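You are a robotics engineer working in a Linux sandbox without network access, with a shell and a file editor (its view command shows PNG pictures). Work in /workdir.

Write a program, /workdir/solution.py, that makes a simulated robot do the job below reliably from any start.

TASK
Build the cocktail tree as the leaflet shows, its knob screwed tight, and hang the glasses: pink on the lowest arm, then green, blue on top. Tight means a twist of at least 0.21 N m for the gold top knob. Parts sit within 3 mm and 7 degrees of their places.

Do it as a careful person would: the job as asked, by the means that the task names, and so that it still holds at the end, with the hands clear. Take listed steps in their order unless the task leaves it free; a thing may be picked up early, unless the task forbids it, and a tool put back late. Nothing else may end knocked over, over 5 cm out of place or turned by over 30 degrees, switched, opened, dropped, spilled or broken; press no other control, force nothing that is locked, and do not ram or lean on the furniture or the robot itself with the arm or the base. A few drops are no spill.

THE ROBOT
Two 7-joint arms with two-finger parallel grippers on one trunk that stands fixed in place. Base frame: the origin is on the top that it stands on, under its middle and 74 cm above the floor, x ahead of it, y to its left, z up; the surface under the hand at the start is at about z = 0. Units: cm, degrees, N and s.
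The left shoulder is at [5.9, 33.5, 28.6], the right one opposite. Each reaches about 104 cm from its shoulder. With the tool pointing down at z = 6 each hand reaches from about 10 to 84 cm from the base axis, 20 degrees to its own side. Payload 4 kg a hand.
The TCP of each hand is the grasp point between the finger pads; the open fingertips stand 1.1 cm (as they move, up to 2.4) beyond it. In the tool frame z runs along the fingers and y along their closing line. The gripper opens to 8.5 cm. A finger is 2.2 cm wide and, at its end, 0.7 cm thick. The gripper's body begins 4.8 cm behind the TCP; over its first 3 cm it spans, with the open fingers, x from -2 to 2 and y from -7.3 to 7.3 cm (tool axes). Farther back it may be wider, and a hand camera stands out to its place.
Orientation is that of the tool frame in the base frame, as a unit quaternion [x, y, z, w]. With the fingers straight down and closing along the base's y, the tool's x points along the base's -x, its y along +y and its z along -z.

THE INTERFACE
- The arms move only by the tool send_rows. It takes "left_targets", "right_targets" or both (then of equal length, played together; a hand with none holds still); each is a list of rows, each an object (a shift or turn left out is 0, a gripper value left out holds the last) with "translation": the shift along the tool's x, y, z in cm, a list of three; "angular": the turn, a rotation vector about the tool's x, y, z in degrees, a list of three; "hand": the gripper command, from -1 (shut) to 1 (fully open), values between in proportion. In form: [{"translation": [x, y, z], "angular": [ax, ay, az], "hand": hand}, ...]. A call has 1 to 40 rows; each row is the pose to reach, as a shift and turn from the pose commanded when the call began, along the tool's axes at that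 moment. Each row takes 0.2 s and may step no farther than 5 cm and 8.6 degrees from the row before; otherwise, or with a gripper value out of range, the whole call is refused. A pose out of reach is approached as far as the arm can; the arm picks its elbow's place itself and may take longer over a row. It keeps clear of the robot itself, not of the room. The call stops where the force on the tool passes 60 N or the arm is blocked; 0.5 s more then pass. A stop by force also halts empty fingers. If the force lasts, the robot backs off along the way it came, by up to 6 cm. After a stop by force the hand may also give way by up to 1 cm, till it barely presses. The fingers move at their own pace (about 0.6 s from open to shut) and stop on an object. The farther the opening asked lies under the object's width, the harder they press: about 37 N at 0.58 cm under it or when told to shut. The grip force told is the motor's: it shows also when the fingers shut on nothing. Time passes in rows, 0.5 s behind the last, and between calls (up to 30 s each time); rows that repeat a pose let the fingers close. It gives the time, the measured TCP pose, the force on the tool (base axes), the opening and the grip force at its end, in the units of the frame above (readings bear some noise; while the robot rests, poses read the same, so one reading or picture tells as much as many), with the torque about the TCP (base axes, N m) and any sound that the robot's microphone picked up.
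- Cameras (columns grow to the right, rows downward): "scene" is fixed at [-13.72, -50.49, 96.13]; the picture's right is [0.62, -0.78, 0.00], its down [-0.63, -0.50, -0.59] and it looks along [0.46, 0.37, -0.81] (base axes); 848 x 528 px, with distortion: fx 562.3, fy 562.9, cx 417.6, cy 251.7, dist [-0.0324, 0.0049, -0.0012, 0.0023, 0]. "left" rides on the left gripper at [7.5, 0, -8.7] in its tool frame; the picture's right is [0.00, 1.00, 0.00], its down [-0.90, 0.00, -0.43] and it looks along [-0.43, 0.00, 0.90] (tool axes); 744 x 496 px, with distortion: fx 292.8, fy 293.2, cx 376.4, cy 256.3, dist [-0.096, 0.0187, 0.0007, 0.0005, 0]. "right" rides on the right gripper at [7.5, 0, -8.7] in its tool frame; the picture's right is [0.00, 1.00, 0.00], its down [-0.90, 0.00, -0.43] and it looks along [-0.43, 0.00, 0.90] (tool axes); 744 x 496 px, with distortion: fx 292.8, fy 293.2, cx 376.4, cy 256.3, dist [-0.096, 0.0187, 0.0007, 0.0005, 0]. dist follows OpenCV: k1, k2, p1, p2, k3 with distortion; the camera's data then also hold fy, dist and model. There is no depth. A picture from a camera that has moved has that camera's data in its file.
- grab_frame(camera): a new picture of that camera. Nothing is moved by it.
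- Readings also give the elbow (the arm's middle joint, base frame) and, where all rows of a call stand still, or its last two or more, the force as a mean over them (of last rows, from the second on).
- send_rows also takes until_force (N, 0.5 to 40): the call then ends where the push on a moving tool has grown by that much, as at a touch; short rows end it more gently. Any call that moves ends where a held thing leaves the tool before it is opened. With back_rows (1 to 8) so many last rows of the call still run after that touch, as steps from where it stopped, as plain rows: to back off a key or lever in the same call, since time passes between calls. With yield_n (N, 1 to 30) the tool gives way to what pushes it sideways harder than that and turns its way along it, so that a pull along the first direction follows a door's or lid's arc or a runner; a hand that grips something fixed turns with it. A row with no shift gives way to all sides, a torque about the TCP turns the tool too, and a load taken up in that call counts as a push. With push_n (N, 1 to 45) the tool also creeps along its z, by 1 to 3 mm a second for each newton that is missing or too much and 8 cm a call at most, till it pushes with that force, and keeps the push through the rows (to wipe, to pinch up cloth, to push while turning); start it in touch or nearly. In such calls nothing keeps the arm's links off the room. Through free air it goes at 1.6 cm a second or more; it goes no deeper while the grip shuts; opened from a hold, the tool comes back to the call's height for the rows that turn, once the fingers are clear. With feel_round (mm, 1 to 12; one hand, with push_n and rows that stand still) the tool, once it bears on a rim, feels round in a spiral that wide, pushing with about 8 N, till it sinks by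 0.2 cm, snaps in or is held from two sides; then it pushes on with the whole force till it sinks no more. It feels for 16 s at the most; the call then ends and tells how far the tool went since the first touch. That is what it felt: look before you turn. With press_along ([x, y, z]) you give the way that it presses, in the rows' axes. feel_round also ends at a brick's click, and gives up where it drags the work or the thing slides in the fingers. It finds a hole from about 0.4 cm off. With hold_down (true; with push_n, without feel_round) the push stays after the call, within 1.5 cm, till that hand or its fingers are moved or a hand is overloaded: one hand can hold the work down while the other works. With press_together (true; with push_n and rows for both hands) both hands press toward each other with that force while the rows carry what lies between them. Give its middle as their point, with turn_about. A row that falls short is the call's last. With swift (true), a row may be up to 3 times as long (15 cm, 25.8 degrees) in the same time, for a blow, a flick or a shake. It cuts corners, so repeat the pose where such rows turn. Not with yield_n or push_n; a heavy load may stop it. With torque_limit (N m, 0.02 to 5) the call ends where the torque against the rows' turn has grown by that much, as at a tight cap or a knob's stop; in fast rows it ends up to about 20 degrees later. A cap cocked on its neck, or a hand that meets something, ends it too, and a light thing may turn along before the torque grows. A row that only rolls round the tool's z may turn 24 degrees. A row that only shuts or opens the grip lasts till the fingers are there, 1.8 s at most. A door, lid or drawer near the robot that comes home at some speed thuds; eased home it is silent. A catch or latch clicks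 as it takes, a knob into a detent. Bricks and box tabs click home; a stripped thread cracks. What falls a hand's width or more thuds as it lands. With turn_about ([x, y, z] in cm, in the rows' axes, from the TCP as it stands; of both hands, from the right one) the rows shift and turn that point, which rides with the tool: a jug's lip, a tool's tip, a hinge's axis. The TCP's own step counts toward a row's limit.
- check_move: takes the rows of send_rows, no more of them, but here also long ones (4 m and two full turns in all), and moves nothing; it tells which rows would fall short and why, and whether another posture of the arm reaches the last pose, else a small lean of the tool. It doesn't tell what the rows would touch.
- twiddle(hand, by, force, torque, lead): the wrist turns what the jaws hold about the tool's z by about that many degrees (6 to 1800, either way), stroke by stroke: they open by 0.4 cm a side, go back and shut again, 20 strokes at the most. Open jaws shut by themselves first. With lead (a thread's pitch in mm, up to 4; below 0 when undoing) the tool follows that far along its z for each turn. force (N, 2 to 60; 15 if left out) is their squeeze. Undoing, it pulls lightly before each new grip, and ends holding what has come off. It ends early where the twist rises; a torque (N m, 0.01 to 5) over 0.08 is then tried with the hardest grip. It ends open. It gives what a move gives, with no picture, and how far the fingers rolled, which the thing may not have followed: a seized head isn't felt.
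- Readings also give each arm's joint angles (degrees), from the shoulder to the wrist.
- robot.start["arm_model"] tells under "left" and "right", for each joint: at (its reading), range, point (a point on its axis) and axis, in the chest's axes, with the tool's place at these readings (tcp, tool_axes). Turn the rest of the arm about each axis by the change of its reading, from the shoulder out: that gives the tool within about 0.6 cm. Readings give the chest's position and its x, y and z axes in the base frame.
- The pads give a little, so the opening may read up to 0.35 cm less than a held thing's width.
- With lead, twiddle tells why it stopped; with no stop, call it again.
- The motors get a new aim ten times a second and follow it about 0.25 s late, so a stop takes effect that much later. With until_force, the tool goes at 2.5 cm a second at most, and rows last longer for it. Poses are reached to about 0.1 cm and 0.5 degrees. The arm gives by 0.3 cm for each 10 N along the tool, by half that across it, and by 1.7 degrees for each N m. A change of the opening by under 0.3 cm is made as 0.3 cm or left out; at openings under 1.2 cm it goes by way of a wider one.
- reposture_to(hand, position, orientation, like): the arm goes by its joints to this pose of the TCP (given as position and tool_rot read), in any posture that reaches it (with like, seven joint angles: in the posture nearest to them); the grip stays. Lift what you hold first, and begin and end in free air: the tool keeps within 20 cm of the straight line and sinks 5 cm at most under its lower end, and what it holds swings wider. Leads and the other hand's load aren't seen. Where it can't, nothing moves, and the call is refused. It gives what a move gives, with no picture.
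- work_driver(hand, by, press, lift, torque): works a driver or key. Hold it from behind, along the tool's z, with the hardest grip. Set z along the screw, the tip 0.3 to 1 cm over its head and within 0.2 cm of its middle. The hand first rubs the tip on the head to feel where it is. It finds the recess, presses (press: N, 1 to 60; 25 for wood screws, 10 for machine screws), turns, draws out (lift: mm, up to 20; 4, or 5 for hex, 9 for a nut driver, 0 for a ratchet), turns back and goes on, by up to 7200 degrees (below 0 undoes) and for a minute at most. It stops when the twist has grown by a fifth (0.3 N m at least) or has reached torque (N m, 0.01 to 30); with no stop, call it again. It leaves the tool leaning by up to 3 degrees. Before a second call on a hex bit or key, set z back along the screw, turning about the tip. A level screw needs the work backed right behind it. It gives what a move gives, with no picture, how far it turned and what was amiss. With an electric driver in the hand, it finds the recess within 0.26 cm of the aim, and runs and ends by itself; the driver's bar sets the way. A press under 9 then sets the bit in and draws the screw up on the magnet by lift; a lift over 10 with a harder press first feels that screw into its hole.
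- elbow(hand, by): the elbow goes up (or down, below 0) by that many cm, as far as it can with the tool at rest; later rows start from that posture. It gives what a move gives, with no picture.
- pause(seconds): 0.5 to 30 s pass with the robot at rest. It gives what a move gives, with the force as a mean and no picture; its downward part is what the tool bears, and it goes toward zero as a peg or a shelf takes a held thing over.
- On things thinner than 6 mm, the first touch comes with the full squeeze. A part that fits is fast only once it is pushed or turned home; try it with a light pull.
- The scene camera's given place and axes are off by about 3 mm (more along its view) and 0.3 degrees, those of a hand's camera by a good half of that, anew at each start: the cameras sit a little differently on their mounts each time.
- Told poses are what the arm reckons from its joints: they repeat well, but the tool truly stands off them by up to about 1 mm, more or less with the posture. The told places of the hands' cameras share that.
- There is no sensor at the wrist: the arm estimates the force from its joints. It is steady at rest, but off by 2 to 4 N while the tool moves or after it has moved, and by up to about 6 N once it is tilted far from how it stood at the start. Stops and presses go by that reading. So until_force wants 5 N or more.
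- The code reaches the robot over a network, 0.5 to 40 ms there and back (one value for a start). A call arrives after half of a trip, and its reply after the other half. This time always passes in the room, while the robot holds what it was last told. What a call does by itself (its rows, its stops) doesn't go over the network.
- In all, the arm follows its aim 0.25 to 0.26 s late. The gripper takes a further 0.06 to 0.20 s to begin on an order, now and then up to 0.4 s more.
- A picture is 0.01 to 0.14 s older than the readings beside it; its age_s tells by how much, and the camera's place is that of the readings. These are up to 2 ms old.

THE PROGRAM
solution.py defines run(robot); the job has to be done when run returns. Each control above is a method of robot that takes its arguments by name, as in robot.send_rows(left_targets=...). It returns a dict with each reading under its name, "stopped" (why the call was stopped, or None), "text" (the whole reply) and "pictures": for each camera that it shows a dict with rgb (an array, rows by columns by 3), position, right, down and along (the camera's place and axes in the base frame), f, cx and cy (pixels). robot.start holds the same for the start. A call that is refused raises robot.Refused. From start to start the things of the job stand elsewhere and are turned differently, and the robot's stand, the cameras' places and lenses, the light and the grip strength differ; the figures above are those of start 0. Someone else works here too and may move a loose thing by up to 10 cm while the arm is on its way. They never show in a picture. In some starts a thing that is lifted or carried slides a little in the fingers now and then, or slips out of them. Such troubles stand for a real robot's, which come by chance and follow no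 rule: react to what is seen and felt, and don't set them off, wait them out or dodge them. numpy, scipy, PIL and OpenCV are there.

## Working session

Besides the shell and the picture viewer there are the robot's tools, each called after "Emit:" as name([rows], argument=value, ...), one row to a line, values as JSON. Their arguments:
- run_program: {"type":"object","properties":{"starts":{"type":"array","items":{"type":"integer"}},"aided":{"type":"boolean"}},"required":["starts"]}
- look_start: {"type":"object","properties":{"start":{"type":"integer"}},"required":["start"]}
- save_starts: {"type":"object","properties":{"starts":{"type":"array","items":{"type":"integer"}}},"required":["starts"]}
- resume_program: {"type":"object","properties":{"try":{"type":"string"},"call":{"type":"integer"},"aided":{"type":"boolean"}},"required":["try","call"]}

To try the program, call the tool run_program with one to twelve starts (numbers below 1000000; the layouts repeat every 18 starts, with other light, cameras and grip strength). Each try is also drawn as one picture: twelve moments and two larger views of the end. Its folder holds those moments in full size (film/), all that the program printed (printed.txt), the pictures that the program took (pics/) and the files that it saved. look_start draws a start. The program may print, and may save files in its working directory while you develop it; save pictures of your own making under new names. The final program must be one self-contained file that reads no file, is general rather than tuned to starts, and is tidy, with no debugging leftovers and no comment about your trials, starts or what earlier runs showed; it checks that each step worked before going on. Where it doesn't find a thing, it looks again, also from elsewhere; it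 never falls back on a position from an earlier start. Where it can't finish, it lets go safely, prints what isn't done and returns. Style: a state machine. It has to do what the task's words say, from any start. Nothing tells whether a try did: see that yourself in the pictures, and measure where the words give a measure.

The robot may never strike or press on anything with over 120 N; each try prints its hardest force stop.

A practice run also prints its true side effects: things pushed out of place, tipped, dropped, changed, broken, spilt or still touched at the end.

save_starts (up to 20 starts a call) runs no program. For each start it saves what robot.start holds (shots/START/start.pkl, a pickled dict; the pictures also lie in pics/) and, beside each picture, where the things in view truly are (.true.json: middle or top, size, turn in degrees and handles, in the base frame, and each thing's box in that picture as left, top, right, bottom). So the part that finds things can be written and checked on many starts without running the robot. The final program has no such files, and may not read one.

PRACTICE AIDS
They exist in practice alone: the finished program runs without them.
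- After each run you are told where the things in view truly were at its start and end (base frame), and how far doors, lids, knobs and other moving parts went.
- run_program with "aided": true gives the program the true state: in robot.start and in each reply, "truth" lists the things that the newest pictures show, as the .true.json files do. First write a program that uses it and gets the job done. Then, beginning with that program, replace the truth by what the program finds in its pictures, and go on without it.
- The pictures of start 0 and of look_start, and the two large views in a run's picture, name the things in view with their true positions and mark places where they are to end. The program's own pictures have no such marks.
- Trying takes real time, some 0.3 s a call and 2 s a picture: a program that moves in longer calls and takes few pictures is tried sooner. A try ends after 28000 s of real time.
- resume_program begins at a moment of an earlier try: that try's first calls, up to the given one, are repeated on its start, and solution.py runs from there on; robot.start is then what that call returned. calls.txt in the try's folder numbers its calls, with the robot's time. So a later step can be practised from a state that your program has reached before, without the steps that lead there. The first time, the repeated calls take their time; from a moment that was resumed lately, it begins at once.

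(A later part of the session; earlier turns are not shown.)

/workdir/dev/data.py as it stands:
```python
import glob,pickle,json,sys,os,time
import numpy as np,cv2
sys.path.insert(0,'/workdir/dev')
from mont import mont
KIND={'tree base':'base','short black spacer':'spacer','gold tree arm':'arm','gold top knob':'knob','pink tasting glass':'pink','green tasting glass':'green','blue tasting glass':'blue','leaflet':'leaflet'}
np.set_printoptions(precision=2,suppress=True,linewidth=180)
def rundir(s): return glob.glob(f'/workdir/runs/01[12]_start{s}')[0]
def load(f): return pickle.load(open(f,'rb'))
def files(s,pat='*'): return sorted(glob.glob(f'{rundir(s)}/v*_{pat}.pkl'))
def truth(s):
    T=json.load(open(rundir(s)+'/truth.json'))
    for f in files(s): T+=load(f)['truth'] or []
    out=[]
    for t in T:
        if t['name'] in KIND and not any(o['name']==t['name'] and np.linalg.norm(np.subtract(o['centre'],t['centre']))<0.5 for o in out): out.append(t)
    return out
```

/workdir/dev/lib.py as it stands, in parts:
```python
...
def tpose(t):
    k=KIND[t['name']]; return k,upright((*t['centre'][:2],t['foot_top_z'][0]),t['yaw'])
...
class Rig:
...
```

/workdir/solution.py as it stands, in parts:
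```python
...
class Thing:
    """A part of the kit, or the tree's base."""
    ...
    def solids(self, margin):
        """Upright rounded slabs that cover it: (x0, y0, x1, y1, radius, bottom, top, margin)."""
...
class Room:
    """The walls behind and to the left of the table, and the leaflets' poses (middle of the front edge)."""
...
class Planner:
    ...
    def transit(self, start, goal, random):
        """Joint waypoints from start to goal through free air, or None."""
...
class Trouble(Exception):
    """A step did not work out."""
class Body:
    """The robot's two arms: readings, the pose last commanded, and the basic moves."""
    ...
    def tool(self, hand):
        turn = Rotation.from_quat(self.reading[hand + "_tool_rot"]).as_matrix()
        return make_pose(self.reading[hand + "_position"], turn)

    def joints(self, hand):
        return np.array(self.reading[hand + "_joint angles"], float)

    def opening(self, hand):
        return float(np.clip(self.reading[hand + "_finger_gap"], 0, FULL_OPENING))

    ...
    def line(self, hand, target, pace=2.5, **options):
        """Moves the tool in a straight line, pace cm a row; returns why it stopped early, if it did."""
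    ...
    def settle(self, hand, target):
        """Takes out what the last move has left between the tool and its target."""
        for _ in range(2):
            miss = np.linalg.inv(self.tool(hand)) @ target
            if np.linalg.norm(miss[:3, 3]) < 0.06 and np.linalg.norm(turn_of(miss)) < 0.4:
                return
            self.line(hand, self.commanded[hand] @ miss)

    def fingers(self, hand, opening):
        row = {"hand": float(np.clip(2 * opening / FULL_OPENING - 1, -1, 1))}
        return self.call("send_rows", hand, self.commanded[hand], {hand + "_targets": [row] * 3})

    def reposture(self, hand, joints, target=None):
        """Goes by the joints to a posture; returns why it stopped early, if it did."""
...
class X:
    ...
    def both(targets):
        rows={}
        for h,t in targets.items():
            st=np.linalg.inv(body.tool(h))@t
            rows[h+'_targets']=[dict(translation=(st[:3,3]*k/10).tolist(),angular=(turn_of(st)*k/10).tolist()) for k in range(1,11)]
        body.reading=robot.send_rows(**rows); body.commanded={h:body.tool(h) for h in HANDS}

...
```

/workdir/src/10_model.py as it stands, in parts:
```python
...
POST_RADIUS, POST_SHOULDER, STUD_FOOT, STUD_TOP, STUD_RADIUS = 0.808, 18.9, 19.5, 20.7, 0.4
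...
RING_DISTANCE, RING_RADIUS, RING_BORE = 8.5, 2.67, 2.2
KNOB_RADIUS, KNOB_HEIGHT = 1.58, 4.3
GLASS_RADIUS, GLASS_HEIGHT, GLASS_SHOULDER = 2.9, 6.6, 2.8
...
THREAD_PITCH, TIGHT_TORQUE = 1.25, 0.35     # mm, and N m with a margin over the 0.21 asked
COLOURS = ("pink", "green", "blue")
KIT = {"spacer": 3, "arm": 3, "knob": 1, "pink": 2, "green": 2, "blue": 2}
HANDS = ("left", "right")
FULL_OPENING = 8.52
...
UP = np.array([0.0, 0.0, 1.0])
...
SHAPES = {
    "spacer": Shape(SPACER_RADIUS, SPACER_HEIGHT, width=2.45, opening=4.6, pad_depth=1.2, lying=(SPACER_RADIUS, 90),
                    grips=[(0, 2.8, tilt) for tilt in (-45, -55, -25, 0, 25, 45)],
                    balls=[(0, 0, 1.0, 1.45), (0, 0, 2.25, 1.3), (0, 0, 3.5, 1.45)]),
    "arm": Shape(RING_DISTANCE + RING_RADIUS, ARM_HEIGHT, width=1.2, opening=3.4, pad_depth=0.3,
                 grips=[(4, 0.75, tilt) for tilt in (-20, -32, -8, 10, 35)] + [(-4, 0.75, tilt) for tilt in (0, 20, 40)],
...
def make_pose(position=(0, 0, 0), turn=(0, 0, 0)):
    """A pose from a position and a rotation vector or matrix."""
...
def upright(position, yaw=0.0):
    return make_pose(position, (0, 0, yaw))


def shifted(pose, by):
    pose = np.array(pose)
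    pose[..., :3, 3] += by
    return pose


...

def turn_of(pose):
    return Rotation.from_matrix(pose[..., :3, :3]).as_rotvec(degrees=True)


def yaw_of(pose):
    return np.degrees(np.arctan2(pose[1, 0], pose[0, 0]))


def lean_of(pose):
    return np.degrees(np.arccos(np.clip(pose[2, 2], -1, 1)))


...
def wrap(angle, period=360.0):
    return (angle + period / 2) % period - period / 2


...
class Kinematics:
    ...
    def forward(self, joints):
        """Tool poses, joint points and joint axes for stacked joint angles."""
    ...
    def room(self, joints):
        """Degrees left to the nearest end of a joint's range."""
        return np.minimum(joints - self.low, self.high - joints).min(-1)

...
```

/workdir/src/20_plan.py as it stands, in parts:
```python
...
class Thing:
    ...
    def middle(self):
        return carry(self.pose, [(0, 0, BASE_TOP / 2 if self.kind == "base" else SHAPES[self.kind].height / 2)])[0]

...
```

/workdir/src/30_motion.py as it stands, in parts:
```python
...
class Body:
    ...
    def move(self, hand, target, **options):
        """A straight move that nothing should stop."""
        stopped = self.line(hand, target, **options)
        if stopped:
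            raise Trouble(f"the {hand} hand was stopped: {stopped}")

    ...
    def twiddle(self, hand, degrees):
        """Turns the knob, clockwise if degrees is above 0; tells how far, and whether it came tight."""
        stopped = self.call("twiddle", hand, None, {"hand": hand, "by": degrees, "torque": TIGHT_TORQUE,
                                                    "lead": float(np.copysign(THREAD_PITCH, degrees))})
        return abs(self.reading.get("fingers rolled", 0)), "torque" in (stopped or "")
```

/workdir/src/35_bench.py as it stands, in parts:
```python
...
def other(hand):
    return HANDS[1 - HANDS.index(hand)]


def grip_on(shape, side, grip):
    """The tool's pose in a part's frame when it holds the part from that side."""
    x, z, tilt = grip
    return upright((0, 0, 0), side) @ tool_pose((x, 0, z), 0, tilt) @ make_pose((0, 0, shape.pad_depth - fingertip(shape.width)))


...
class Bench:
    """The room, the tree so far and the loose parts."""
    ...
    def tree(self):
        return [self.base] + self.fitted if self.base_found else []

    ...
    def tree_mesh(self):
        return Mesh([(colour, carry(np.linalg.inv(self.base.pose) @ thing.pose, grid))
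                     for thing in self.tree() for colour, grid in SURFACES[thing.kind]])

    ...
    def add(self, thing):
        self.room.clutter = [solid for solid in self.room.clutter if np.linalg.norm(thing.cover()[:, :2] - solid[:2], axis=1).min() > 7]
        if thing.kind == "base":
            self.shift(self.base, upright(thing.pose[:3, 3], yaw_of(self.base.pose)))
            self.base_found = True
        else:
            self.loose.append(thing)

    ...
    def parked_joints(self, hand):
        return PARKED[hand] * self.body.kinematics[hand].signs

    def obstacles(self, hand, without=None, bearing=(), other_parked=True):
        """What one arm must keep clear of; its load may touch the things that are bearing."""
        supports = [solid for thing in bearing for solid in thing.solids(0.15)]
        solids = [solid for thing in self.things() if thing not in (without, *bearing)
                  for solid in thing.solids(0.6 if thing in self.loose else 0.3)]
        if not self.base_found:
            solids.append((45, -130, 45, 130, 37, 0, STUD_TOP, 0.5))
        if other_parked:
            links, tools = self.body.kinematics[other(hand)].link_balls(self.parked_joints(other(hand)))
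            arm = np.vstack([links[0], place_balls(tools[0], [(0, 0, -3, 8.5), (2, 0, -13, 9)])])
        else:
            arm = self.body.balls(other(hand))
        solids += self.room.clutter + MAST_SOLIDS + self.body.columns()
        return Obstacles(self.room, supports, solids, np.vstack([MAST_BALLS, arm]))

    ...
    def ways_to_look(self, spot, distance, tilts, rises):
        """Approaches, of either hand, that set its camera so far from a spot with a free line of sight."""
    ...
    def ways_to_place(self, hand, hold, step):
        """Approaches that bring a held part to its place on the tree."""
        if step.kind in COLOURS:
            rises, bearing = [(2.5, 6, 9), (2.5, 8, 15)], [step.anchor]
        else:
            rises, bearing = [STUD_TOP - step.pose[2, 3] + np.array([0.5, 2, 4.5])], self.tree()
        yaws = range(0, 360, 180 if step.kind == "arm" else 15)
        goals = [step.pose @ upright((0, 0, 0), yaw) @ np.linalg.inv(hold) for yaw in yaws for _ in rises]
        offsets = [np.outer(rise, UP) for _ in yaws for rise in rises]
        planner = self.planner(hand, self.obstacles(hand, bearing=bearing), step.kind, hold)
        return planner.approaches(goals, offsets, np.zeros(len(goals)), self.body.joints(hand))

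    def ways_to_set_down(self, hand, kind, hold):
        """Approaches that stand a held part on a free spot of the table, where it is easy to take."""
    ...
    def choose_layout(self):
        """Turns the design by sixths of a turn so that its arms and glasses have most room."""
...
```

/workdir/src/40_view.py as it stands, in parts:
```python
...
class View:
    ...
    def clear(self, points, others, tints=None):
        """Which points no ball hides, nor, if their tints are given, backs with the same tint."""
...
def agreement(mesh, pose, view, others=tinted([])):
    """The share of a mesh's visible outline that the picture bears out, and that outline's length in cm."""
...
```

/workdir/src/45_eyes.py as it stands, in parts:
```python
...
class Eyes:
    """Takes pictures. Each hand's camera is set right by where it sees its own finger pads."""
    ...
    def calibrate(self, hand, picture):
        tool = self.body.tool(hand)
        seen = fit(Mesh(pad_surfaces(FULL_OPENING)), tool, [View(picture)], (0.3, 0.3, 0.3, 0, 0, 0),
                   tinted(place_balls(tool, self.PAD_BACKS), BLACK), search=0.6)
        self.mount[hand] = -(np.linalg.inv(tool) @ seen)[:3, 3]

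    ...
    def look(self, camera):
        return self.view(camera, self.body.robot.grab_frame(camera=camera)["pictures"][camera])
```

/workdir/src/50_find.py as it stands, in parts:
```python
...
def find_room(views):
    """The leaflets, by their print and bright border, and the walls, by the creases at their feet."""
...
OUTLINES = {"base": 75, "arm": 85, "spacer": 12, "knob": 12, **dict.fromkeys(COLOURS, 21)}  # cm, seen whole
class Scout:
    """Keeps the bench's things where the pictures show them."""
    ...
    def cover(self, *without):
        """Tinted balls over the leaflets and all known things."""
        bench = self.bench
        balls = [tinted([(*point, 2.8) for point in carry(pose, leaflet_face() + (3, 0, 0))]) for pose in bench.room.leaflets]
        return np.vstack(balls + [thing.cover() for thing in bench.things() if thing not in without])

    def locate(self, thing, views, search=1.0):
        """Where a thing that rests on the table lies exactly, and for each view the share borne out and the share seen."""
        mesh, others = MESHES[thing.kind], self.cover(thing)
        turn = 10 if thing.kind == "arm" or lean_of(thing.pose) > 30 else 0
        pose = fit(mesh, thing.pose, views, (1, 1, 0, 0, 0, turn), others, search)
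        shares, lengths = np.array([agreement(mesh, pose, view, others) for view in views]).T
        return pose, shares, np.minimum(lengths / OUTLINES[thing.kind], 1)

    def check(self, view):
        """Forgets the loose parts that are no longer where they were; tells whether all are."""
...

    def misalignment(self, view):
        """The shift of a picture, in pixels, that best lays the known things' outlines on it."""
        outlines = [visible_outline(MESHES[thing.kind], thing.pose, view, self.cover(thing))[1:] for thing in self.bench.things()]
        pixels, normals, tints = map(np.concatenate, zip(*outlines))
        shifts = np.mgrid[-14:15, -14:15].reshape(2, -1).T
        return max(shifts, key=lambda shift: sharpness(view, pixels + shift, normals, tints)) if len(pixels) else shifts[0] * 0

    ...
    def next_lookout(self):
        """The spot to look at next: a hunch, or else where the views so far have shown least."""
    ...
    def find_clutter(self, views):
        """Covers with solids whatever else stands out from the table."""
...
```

```bash
cd /workdir && python3 - <<'E'
p='src/35_bench.py'; s=open(p).read()
s=s.replace('''        supports = [solid for thing in bearing for solid in thing.solids(0.15)]''','''        supports = [solid for thing in bearing if thing is not without for solid in thing.solids(0.15)]''')
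s=s.replace("planner = self.planner(hand, self.obstacles(hand, bearing=bearing), step.kind, hold)","planner = self.planner(hand, self.obstacles(hand, step, bearing), step.kind, hold)")
open(p,'w').write(s)

p='src/10_model.py'; s=open(p).read()
s=s.replace("KNOB_RADIUS, KNOB_HEIGHT = 1.58, 4.3","KNOB_RADIUS, KNOB_HEIGHT, THREAD_LENGTH = 1.58, 4.3, 0.74")
s=s.replace('''def turn_of(pose):''','''def apart(first, second):
    """How far two poses lie apart, in cm and in degrees."""
    return np.linalg.norm(first[:3, 3] - second[:3, 3]), np.linalg.norm(turn_of(np.linalg.inv(first) @ second))


def turn_of(pose):''')
open(p,'w').write(s)

p='src/50_find.py'; s=open(p).read()
s=s.replace("def locate(self, thing, views, search=1.0):","def locate(self, thing, views, search=1.0, rise=0.0):")
s=s.replace("pose = fit(mesh, thing.pose, views, (1, 1, 0, 0, 0, turn), others, search)","pose = fit(mesh, thing.pose, views, (1, 1, rise, 0, 0, turn), others, search)")
s=s.replace('''    def misalignment(self, view):''','''    def follow(self, anchor, view, held):
        """Sets the base or an arm right by a close view past a held part; False if it is not there."""
        bench = self.bench
        mesh, parts = (bench.tree_mesh(), bench.tree()) if anchor is bench.base else (MESHES["arm"], [anchor])
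        others = np.vstack([self.cover(*parts), held.cover()])
        pose = fit(mesh, anchor.pose, [view], (0.15, 0.15, 0.1, 0, 0, 2), others, 0.6)
        share, length = agreement(mesh, pose, view, others)
        if length > 12 and share > 0.45:
            bench.shift(anchor, upright((*pose[:2, 3], anchor.pose[2, 3]), yaw_of(anchor.pose if anchor is bench.base else pose)))
        return length <= 12 or share > 0.45

    def in_place(self, step, views):
        """Whether the views show a part in its place on the tree; None if they show too little of it."""
        mesh, others = MESHES[step.kind], self.cover(step)
        pose = fit(mesh, step.pose, views, (0.15, 0.15, 0.15, 2, 2, 2), others, 0.5)
        shares, lengths = np.array([agreement(mesh, pose, view, others) for view in views]).T
        if lengths.sum() < 0.25 * OUTLINES[step.kind]:
            return None
        shift, turn = apart(pose, step.pose)
        return shares @ lengths > 0.45 * lengths.sum() and shift < 0.9 and turn < 10

    def in_hand(self, kind, tool, hold, view):
        """The pose in the tool frame at which a view shows a held part, the share borne out, and the cm seen."""
        mesh, others = MESHES[kind], self.cover()
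        pose = fit(mesh, tool @ hold, [view], (0.8, 0.06, 0.8, 1, 10, 1), others, 1.0, tool[:3, :3])
        return np.linalg.inv(tool) @ pose, *agreement(mesh, pose, view, others)

    def misalignment(self, view):''')
open(p,'w').write(s)
E
cat > src/60_job.py <<'E'
# ---------------------------------------------------------------- the job

class Job:
    """The state machine. Each state is a method that returns the next state, or None at the end."""
    MOST_SETBACKS, MOST_LOOKS, TOUCH = 30, 12, 8.0
    SURVEY_STATIONS = ((46, 0), (25, 0), (34, 16))      # x, and how far outward from where the hand starts

    def __init__(self, robot):
        self.body = Body(robot)
        self.eyes, self.bench = Eyes(self.body), Bench(self.body)
        self.scout = Scout(self.bench)
        self.random = np.random.default_rng(0)
        self.hand = HANDS[0]    # the hand at work
        self.waypoints = []     # its tool poses from free air down to the work
        self.step = None        # the place on the tree that is being filled
        self.pick = None
        self.hold = None        # the held part's pose in the tool frame
        self.grip_sight = None  # the same as the camera showed it when it was gripped, and the cm of outline seen
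        self.views = []         # pictures taken since anything last moved
        self.looks = self.setbacks = self.rolled = 0
        self.measured = self.tight = False

    def run(self):
        state = self.survey
        while state:
            try:
                state = state()
            except Trouble as trouble:
                print(f"Setback: {trouble}.")
                self.setbacks += 1
                state = self.recover if self.bench.room and self.setbacks <= self.MOST_SETBACKS else self.give_up

    # -------- getting about

    def travel(self, hand, joints):
        """Takes an arm through free air to a posture; False if there is no way."""
        bench = self.bench
        load = bench.held if hand == self.hand else None
        planner = bench.planner(hand, bench.obstacles(hand, other_parked=False), load, self.hold)
        path = planner.transit(self.body.joints(hand), joints, self.random)
        for waypoint in path or []:
            self.body.reposture(hand, waypoint)
        return path is not None

    def park(self, hand):
        goal = self.bench.parked_joints(hand)
        tools = self.body.kinematics[hand].forward([goal, self.body.joints(hand)])[0]
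        if apart(*tools)[0] > 3 and not self.travel(hand, goal):
            raise Trouble(f"the {hand} arm has no way to get clear")

    def go(self, ways, opening=None):
        """Brings a hand to the start of the best approach that it can get to."""
        self.back_out()
        for way in ways[:8]:
            self.park(other(way.hand))
            self.hand = way.hand
            if opening and abs(self.body.opening(way.hand) - opening) > 0.3:
                self.body.fingers(way.hand, opening)
            if self.travel(way.hand, way.joints):
                self.waypoints = way.waypoints
                return way
        raise Trouble("no arm has a way to get there")

    def back_out(self):
        """Takes the hand back up the way that it came."""
        for pose in self.waypoints[::-1]:
            if pose[2, 3] > self.body.tool(self.hand)[2, 3] + 0.3:
                self.body.move(self.hand, pose)
        self.waypoints = []

    def aim(self, goal):
        """Moves the waypoints along with their goal."""
        self.waypoints = [shifted(goal, pose[:3, 3] - self.waypoints[-1][:3, 3]) for pose in self.waypoints]

    def gripping(self, kind):
        return abs(self.body.opening(self.hand) - SHAPES[kind].width) < 0.6

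    def held(self):
        return Thing(self.bench.held, self.body.tool(self.hand) @ self.hold)

    # -------- states that look

    def survey(self):
        """Looks over the table from above, and finds the room and the things."""
        body, starts = self.body, {hand: self.body.tool(hand) for hand in HANDS}
        for hand in HANDS:
            self.eyes.calibrate(hand, body.robot.start["pictures"][hand])
        for station, (x, outward) in enumerate(self.SURVEY_STATIONS):
            for hand, side in zip(HANDS, (1, -1)):
                body.line(hand, make_pose((x, starts[hand][1, 3] + side * outward, 46), starts[hand][:3, :3]))
            self.views += [self.eyes.look(camera) for camera in (HANDS if station else ("scene", *HANDS))]
            self.bench.room = find_room(self.views) if station else None
            if self.bench.room:
                self.scout.search(self.views, fallen=False)
                self.eyes.scene_shift = self.scout.misalignment(self.views[0])
                self.views[0].centre = self.views[0].centre + self.eyes.scene_shift
                self.scout.find_clutter(self.views)
                return self.search
        raise Trouble("the leaflets and the walls are not to be seen")

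    def search(self):
        """Looks from one place after another until every thing is found."""
        bench, scout = self.bench, self.scout
        scout.search(self.views, fallen=bool(bench.steps))
        missing = [kind for kind in ("base", *KIT) if bench.missing(kind)]
        if missing and self.looks < self.MOST_LOOKS:
            self.looks += 1
            ways = bench.ways_to_look(scout.next_lookout(), 36, (0, -20, 20), (1,))
            if ways:
                self.go(ways, FULL_OPENING)
                self.views = self.views[-8:] + [self.eyes.look(self.hand)]
            return self.search
        self.looks, scout.looked_at = 0, []
        if "base" in missing:
            raise Trouble("the tree's base is not to be found")
        return self.choose if self.measured else self.measure_tree

    def search_anew(self, *views):
        """Something has moved: earlier pictures no longer count."""
        self.views = [*views, self.eyes.look("scene")]
        self.back_out()
        return self.search

    def measure_tree(self):
        """Looks straight down on the post, for its place and the turn of its six sides."""
        bench, body = self.bench, self.body
        top = bench.base.pose[:3, 3] + POST_SHOULDER * UP
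        self.go(bench.ways_to_look(top, 8 if len(bench.fitted) < 6 else 13, (0,), (3, 6, 12)), FULL_OPENING)
        wide = self.eyes.look(self.hand)
        if not self.scout.base_is_there(wide):
            return self.search_anew(wide)
        body.move(self.hand, self.waypoints[-1])
        self.measured = self.scout.measure_tree(wide, self.eyes.look(self.hand))
        if not self.measured:
            raise Trouble("the tree does not look as it should")
        if not bench.fitted:
            bench.choose_layout()
        return self.choose

    def choose(self):
        """Takes up the leaflet's next step."""
        bench = self.bench
        self.back_out()
        if not self.tight and any(part.kind == "knob" for part in bench.fitted):
            return self.screw
        self.step = next((step for step in bench.steps if step not in bench.fitted), None)
        if self.step is None:
            return self.inspect
        if not self.scout.check(self.eyes.look("scene")):
            return self.search_anew()
        return self.approach

    # -------- states that handle a part

    def approach(self):
        """Brings the open fingers over a part, looking on the way down whether it is still there."""
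        bench, scout, kind = self.bench, self.scout, self.step.kind
        picks = bench.picks(self.step)
        if not picks:
            raise Trouble(f"no {kind} is in sight and within reach")
        way = self.go([pick.approach for pick in picks], SHAPES[kind].opening)
        self.pick = next(pick for pick in picks if pick.approach is way)
        thing, views = self.pick.thing, []
        self.hold = np.linalg.inv(way.waypoints[-1]) @ thing.pose
        for stop in (0, 2):
            for pose in self.waypoints[1:stop + 1]:
                self.body.move(self.hand, pose)
            views.append(self.eyes.look(self.hand))
            pose, shares, seen = scout.locate(thing, views, 0.8, rise=0.1)
            if (seen[-1] > 0.25 and shares[-1] < 0.5) or apart(pose, thing.pose)[0] > 1.2:
                bench.loose.remove(thing)
            if not scout.check(views[-1]) or thing not in bench.loose:
                print("A part is no longer where it was.")
                return self.search_anew(views[-1])
            thing.pose = pose
            self.aim(pose @ np.linalg.inv(self.hold))
        return self.grip

    def grip(self):
        body, thing = self.body, self.pick.thing
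        body.move(self.hand, self.waypoints[-1], until_force=self.TOUCH)
        body.settle(self.hand, self.waypoints[-1])
        body.fingers(self.hand, 0)
        self.bench.loose.remove(thing)
        self.bench.held = thing.kind
        if not self.gripping(thing.kind):
            raise Trouble(f"the fingers did not shut on the {thing.kind}")
        sight, _, length = self.scout.in_hand(thing.kind, body.tool(self.hand), self.hold, self.eyes.look(self.hand))
        self.grip_sight = np.linalg.inv(sight) @ self.hold, length
        return self.carry if self.pick.to_tree else self.set_down

    def check_hold(self, view):
        """Follows a part that slides in the fingers; tells by how many cm and degrees it has."""
        kind, (bias, full_length) = self.bench.held, self.grip_sight
        if not self.gripping(kind):
            raise Trouble(f"the {kind} has slipped out of the fingers")
        sight, share, length = self.scout.in_hand(kind, self.body.tool(self.hand), self.hold, view)
        shift, turn = apart(sight @ bias, self.hold)
        if length < 0.5 * full_length or share < 0.5 or (shift < 0.15 and turn < 2.5):
            return 0, 0
        self.hold = sight @ bias
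        return shift, turn

    def carry(self):
        self.back_out()
        self.check_hold(self.eyes.look(self.hand))
        ways = self.bench.ways_to_place(self.hand, self.hold, self.step)
        if not ways:
            return self.set_down
        self.go(ways)
        return self.align

    def align(self):
        """Brings the part to just over the post or the ring, by what the camera shows of both."""
        body, step = self.body, self.step
        spin = np.linalg.inv(step.pose) @ self.waypoints[-1] @ self.hold
        for stop in (0, 2):
            if stop:
                body.move(self.hand, self.waypoints[stop])
            view = self.eyes.look(self.hand)
            shift, turn = self.check_hold(view)
            if not self.scout.follow(step.anchor, view, self.held()):
                raise Trouble("the tree is not where it was")
            if shift > 0.7 or turn > 6:
                return self.carry
            self.aim(step.pose @ spin @ np.linalg.inv(self.hold))
        body.settle(self.hand, self.waypoints[2])
        return self.insert

    def insert(self):
        """Lowers the part to its seat, slowly while it enters."""
        body, step = self.body, self.step
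        seat = shifted(self.waypoints[-1], UP * (THREAD_LENGTH - 0.1 if step.kind == "knob" else 0))
        entered = shifted(seat, UP * max(self.waypoints[2][2, 3] - seat[2, 3] - 3.2, 0))
        stopped = body.line(self.hand, entered, pace=0.25, until_force=self.TOUCH)
        if not stopped and entered[2, 3] > seat[2, 3] + 0.1:
            body.line(self.hand, seat, until_force=self.TOUCH)
        if not self.gripping(step.kind):
            raise Trouble(f"the {step.kind} has slipped out of the fingers")
        if body.tool(self.hand)[2, 3] > seat[2, 3] + (0.3 if step.kind == "knob" else 0.7):
            raise Trouble(f"the {step.kind} does not go down to its seat")
        return self.release

    def release(self):
        bench, step = self.bench, self.step
        self.body.fingers(self.hand, SHAPES[step.kind].opening)
        bench.held = None
        bench.fitted.append(step)
        self.back_out()
        if step.kind != "knob" and self.scout.in_place(step, [self.eyes.look(self.hand)]) is False:
            bench.fitted.remove(step)
            raise Trouble(f"the {step.kind} does not sit in its place")
        return self.choose

    def screw(self):
        """Turns the knob, which stands on the stud, until it is tight."""
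        bench, body, shape = self.bench, self.body, SHAPES["knob"]
        knob = next(part for part in bench.fitted if part.kind == "knob")
        hold = np.linalg.inv(grip_on(shape, 0, shape.grips[0]))
        ways = [way for hand in HANDS for way in bench.ways_to_place(hand, hold, knob)]
        self.go(sorted(ways, key=lambda way: way.cost), shape.opening)
        full_roll = 3600 * THREAD_LENGTH / THREAD_PITCH
        for _ in range(6):
            goal = shifted(self.waypoints[-1], UP * THREAD_LENGTH * max(1 - self.rolled / full_roll, 0))
            body.move(self.hand, goal, until_force=self.TOUCH)
            body.settle(self.hand, goal)
            rolled, self.tight = body.twiddle(self.hand, 720)
            self.rolled += rolled
            if self.tight:
                return self.choose
        raise Trouble("the knob does not come tight")

    def set_down(self):
        """Stands the held part on a free spot, to take it anew."""
        bench, body, kind = self.bench, self.body, self.bench.held
        self.back_out()
        self.go(bench.ways_to_set_down(self.hand, kind, self.hold))
        body.move(self.hand, self.waypoints[2])
        body.line(self.hand, self.waypoints[-1], pace=0.4, until_force=self.TOUCH)
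        if not self.gripping(kind):
            raise Trouble(f"the {kind} has slipped out of the fingers")
        pose = self.held().pose
        body.fingers(self.hand, SHAPES[kind].opening)
        bench.held = None
        bench.loose.append(Thing(kind, upright((*pose[:2, 3], 0), yaw_of(pose))))
        self.back_out()
        return self.choose if self.measured else self.search_anew(self.eyes.look(self.hand))

    # -------- states that end the job, or mend it

    def recover(self):
        """Gets the hand back into free air, and then finds out how things stand."""
        bench = self.bench
        self.measured = False
        if bench.held and not self.gripping(bench.held):
            self.scout.looked_at, lost = [], self.held()
            self.body.fingers(self.hand, SHAPES[bench.held].opening)
            bench.held = None
        self.back_out()
        return self.set_down if bench.held else self.search_anew(self.eyes.look(self.hand))

    def inspect(self):
        """A last look at the whole tree; what is not in its place is done again."""
        bench = self.bench
        self.go(bench.ways_to_look(bench.base.pose[:3, 3] + 14 * UP, 34, (0, -20, 20), (1,)), FULL_OPENING)
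        view = self.eyes.look(self.hand)
        amiss = [part for part in bench.fitted if part.kind in COLOURS and self.scout.in_place(part, [view]) is False]
        if amiss:
            bench.fitted = [part for part in bench.fitted if part not in amiss]
            raise Trouble(f"a {amiss[0].kind} glass does not hang in its ring")
        for hand in HANDS:
            self.park(hand)
        print("The tree is built, its knob is tight and the glasses hang.")

    def give_up(self):
        print("Not done:", [step.kind for step in self.bench.steps if step not in self.bench.fitted])


def run(robot):
    Job(robot).run()
E
python3 - <<'E'
p='/workdir/src/50_find.py'; s=open(p).read()
s=s.replace('''    def follow(self, anchor''','''    def base_is_there(self, view):
        """Whether a view from above shows the base where it was; if not, it counts as missing."""
        bench = self.bench
        pose, (share,), (seen,) = self.locate(bench.base, [view])
        bench.base_found = share > 0.5 or seen < 0.2
        return bench.base_found

    def follow(self, anchor''')
open(p,'w').write(s)
E
cat > dev/hook.py <<'E'

# ======== development hooks
import pickle, functools, time as _time
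np.set_printoptions(precision=2, suppress=True, linewidth=220)
_KIND={'tree base':'base','short black spacer':'spacer','gold tree arm':'arm','gold top knob':'knob','pink tasting glass':'pink','green tasting glass':'green','blue tasting glass':'blue'}
_LOG=open('log.txt','w'); _J=[None]; _N=[0]; _T=[None]; _STATE=['']
def _log(*a):
    t=_J[0].body.reading['time_s'] if _J[0] else 0
    print(f'{t:6.1f}',*a,file=_LOG,flush=True)
_print=print
def print(*a,**k):
    _print(*a,**k)
    if 'file' not in k: _log('PRINT',*a)
def _near(kind,p):
    c=[t for t in _T[0] or [] if _KIND.get(t['name'])==kind]
    if not c: return ''
    t=min(c,key=lambda t:np.linalg.norm(np.array(t['centre'])-p)); return f"err {p-np.array(t['centre'])} yaw {t['yaw']} tilt {t['tilt']}"
def _wrap(cls,name,after=None,before=None):
    f=getattr(cls,name)
    @functools.wraps(f)
    def g(self,*a,**k):
        if before: before(self,*a,**k)
        r=f(self,*a,**k)
        if after: after(self,r,*a,**k)
        return r
    setattr(cls,name,g)
def _enter(n):
    def f(j,*a): _J[0]=j; _STATE[0]=n; _log('==',n,j.step.kind if j.step else '',j.hand,f'cpu {_time.process_time():.0f}')
    return f
for _n in [n for n in 'survey search measure_tree choose approach grip carry align insert release screw set_down recover inspect give_up unstick'.split() if hasattr(Job,n)]: _wrap(Job,_n,before=_enter(_n))
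_KNOWN=('time_s','left','right','chest')
def _called(b,r,control,hand,target,args):
    d=b.reading; _N[0]+=1; extra=[l for l in d['text'].split('\n') if l and not l.startswith(_KNOWN)]
    if r or extra or 'until_force' in args or control=='twiddle' or 'hand' in str(args.get(hand+'_targets','')):
        _log(f' #{_N[0]}',control,hand,np.array(d[hand+'_position']),'left',(b.tool(hand)[:3,3]-target[:3,3]) if target is not None else '','F',d[hand+'_force'],'gap',d[hand+'_finger_gap'],extra or r or '')
    if control=='reposture_to':
        e=np.abs(b.joints(hand)-args['like'])
        if e.max()>17 and not r: _log('  posture off',e)
_wrap(Body,'call',_called)
def _look(self,camera):
    r=self.body.robot.grab_frame(camera=camera); _N[0]+=1; _T[0]=r.get('truth'); j=_J[0]; p=dict(r['pictures'][camera]); b=j.bench
    v=self.view(camera,p); p['rgb']=cv2.imencode('.png',p['rgb'])[1]
    pickle.dump(dict(pic=p,truth=r.get('truth'),reading={k:x for k,x in self.body.reading.items() if k not in('pictures','truth')},cam=camera,
        things=[(t.kind,t.pose) for t in b.things()],held=b.held,hold=j.hold,mount=self.mount,shift=self.scene_shift,room=b.room and (b.room.back,b.room.side,b.room.leaflets,b.room.clutter)),open(f'w{_N[0]:03d}_{_STATE[0]}_{camera}.pkl','wb'))
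    return v
Eyes.look=_look
_wrap(Scout,'search',lambda s,r,*a,**k:(_log('  missing',[x for x in ('base',*KIT) if s.bench.missing(x)],'hunches',[(t.kind,t.middle()) for t in s.hunches],'| seen',[f'{l[0]}{l[1]} s{l[2]:.2f} e{l[3]:.2f} n{l[4]:.1f}' for l in s.log if l[5] and l[3]>0] if len(s.log)<16 else ''),s.log.clear()))
_wrap(Scout,'next_lookout',lambda s,r:_log('  lookout',r))
_wrap(Scout,'check',lambda s,r,v:r or _log('  CHECK failed; missing',[x for x in KIT if s.bench.missing(x)]))
_wrap(Scout,'measure_tree',lambda s,r,*a:_log('  tree',r,s.bench.base.pose[:3,3],f'{yaw_of(s.bench.base.pose):.1f}',_near('base',s.bench.base.pose[:3,3]+(0,0,10.35))))
_wrap(Scout,'locate',lambda s,r,t,v,search=1,rise=0:rise and _log(f'  #{_N[0]} locate',t.kind,r[0][:3,3],f'yaw {yaw_of(r[0]):.1f} moved {apart(r[0],t.pose)[0]:.2f}',r[1],r[2],_near(t.kind,Thing(t.kind,r[0]).middle())))
def _inhand(s,r,kind,tool,hold,v):
    j=_J[0]; P=r[0] if _STATE[0]=='grip' else r[0]@j.grip_sight[0]; d=turn_of(P@np.linalg.inv(hold))
    _log(f'  #{_N[0]} in_hand',P[:3,3]-hold[:3,3],d,f'share {r[1]:.2f} len {r[2]:.1f}',_near(kind,Thing(kind,tool@hold).middle()))
_wrap(Scout,'in_hand',_inhand)
_P=[None]
_wrap(Scout,'follow',lambda s,r,a,*x:_log('  follow',r,a.kind,a.pose[:3,3]-_P[0][:3,3],f'{yaw_of(a.pose)-yaw_of(_P[0]):.1f} yaw {yaw_of(a.pose):.1f}',_near(a.kind,a.middle()+(0,0,9.15*(a.kind=='base')))),lambda s,a,*x:_P.__setitem__(0,a.pose))
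_wrap(Scout,'in_place',lambda s,r,st,v:_log(f'  #{_N[0]} in_place',st.kind,r,_near(st.kind,st.middle())))
_wrap(Job,'go',lambda j,w,*a,**k:_log(f'  #{_N[0]} at',w.hand,w.waypoints[0][:3,3],f'tilt {(180-lean_of(w.waypoints[0]))*np.sign(w.waypoints[0][2,0]):.0f} cost {w.cost:.1f}'))
E
cat > dev/build.sh <<'E'
#!/bin/bash
cd /workdir; cat src/[1-6]*.py "$@" > solution.py; python3 -m pyflakes solution.py 2>/dev/null | head; python3 -c "import ast;ast.parse(open('solution.py').read())"; wc -l solution.py
E
chmod +x dev/build.sh; dev/build.sh dev/hook.py
cat > dev/t14.py <<'E'
from lib import *
R=[]
for s in range(18,36):
    rig=Rig(load(rundir(s)+'/start.pkl')); b=Bench(rig.body); b.room=Room(70,99,[]); T=[tpose(t) for t in truth(s) if t['name']!='leaflet']
    for k,P in T: b.add(Thing(k,shifted(P,(0.2,-0.2,0))))
    P=[p for k,p in T if k=='base'][0]
    w,c=[rig.view(load(files(s,p)[0])) for p in ('posthigh_*','post_*')]
    ok=Scout(b).measure_tree(w,c); R.append([ok,*(b.base.pose-P)[:2,3],wrap(yaw_of(b.base.pose)-yaw_of(P),60)])
print(np.array(R).T)
E
cd dev; python3 t14.py
```

```text
1818 solution.py
[[ 1.    1.    1.    1.    1.    1.    1.    1.    1.    1.    1.    1.    1.    1.    1.    1.    1.    1.  ]
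 [ 0.    0.09 -0.07 -0.02 -0.04  0.03  0.04  0.01 -0.02  0.14 -0.02  0.11  0.01  0.01 -0.02 -0.1   0.04  0.08]
 [ 0.09  0.07 -0.05 -0.1  -0.17 -0.01  0.02 -0.07  0.22 -0.03  0.06  0.04  0.1   0.13 -0.07 -0.07  0.11  0.1 ]
 [ 0.23 -0.    0.16 -0.65 -0.58 -0.1   0.22  0.34 -0.13 -0.45 -0.16 -0.35 -0.28 -0.19 -0.18 -0.12 -0.25  0.1 ]]
```

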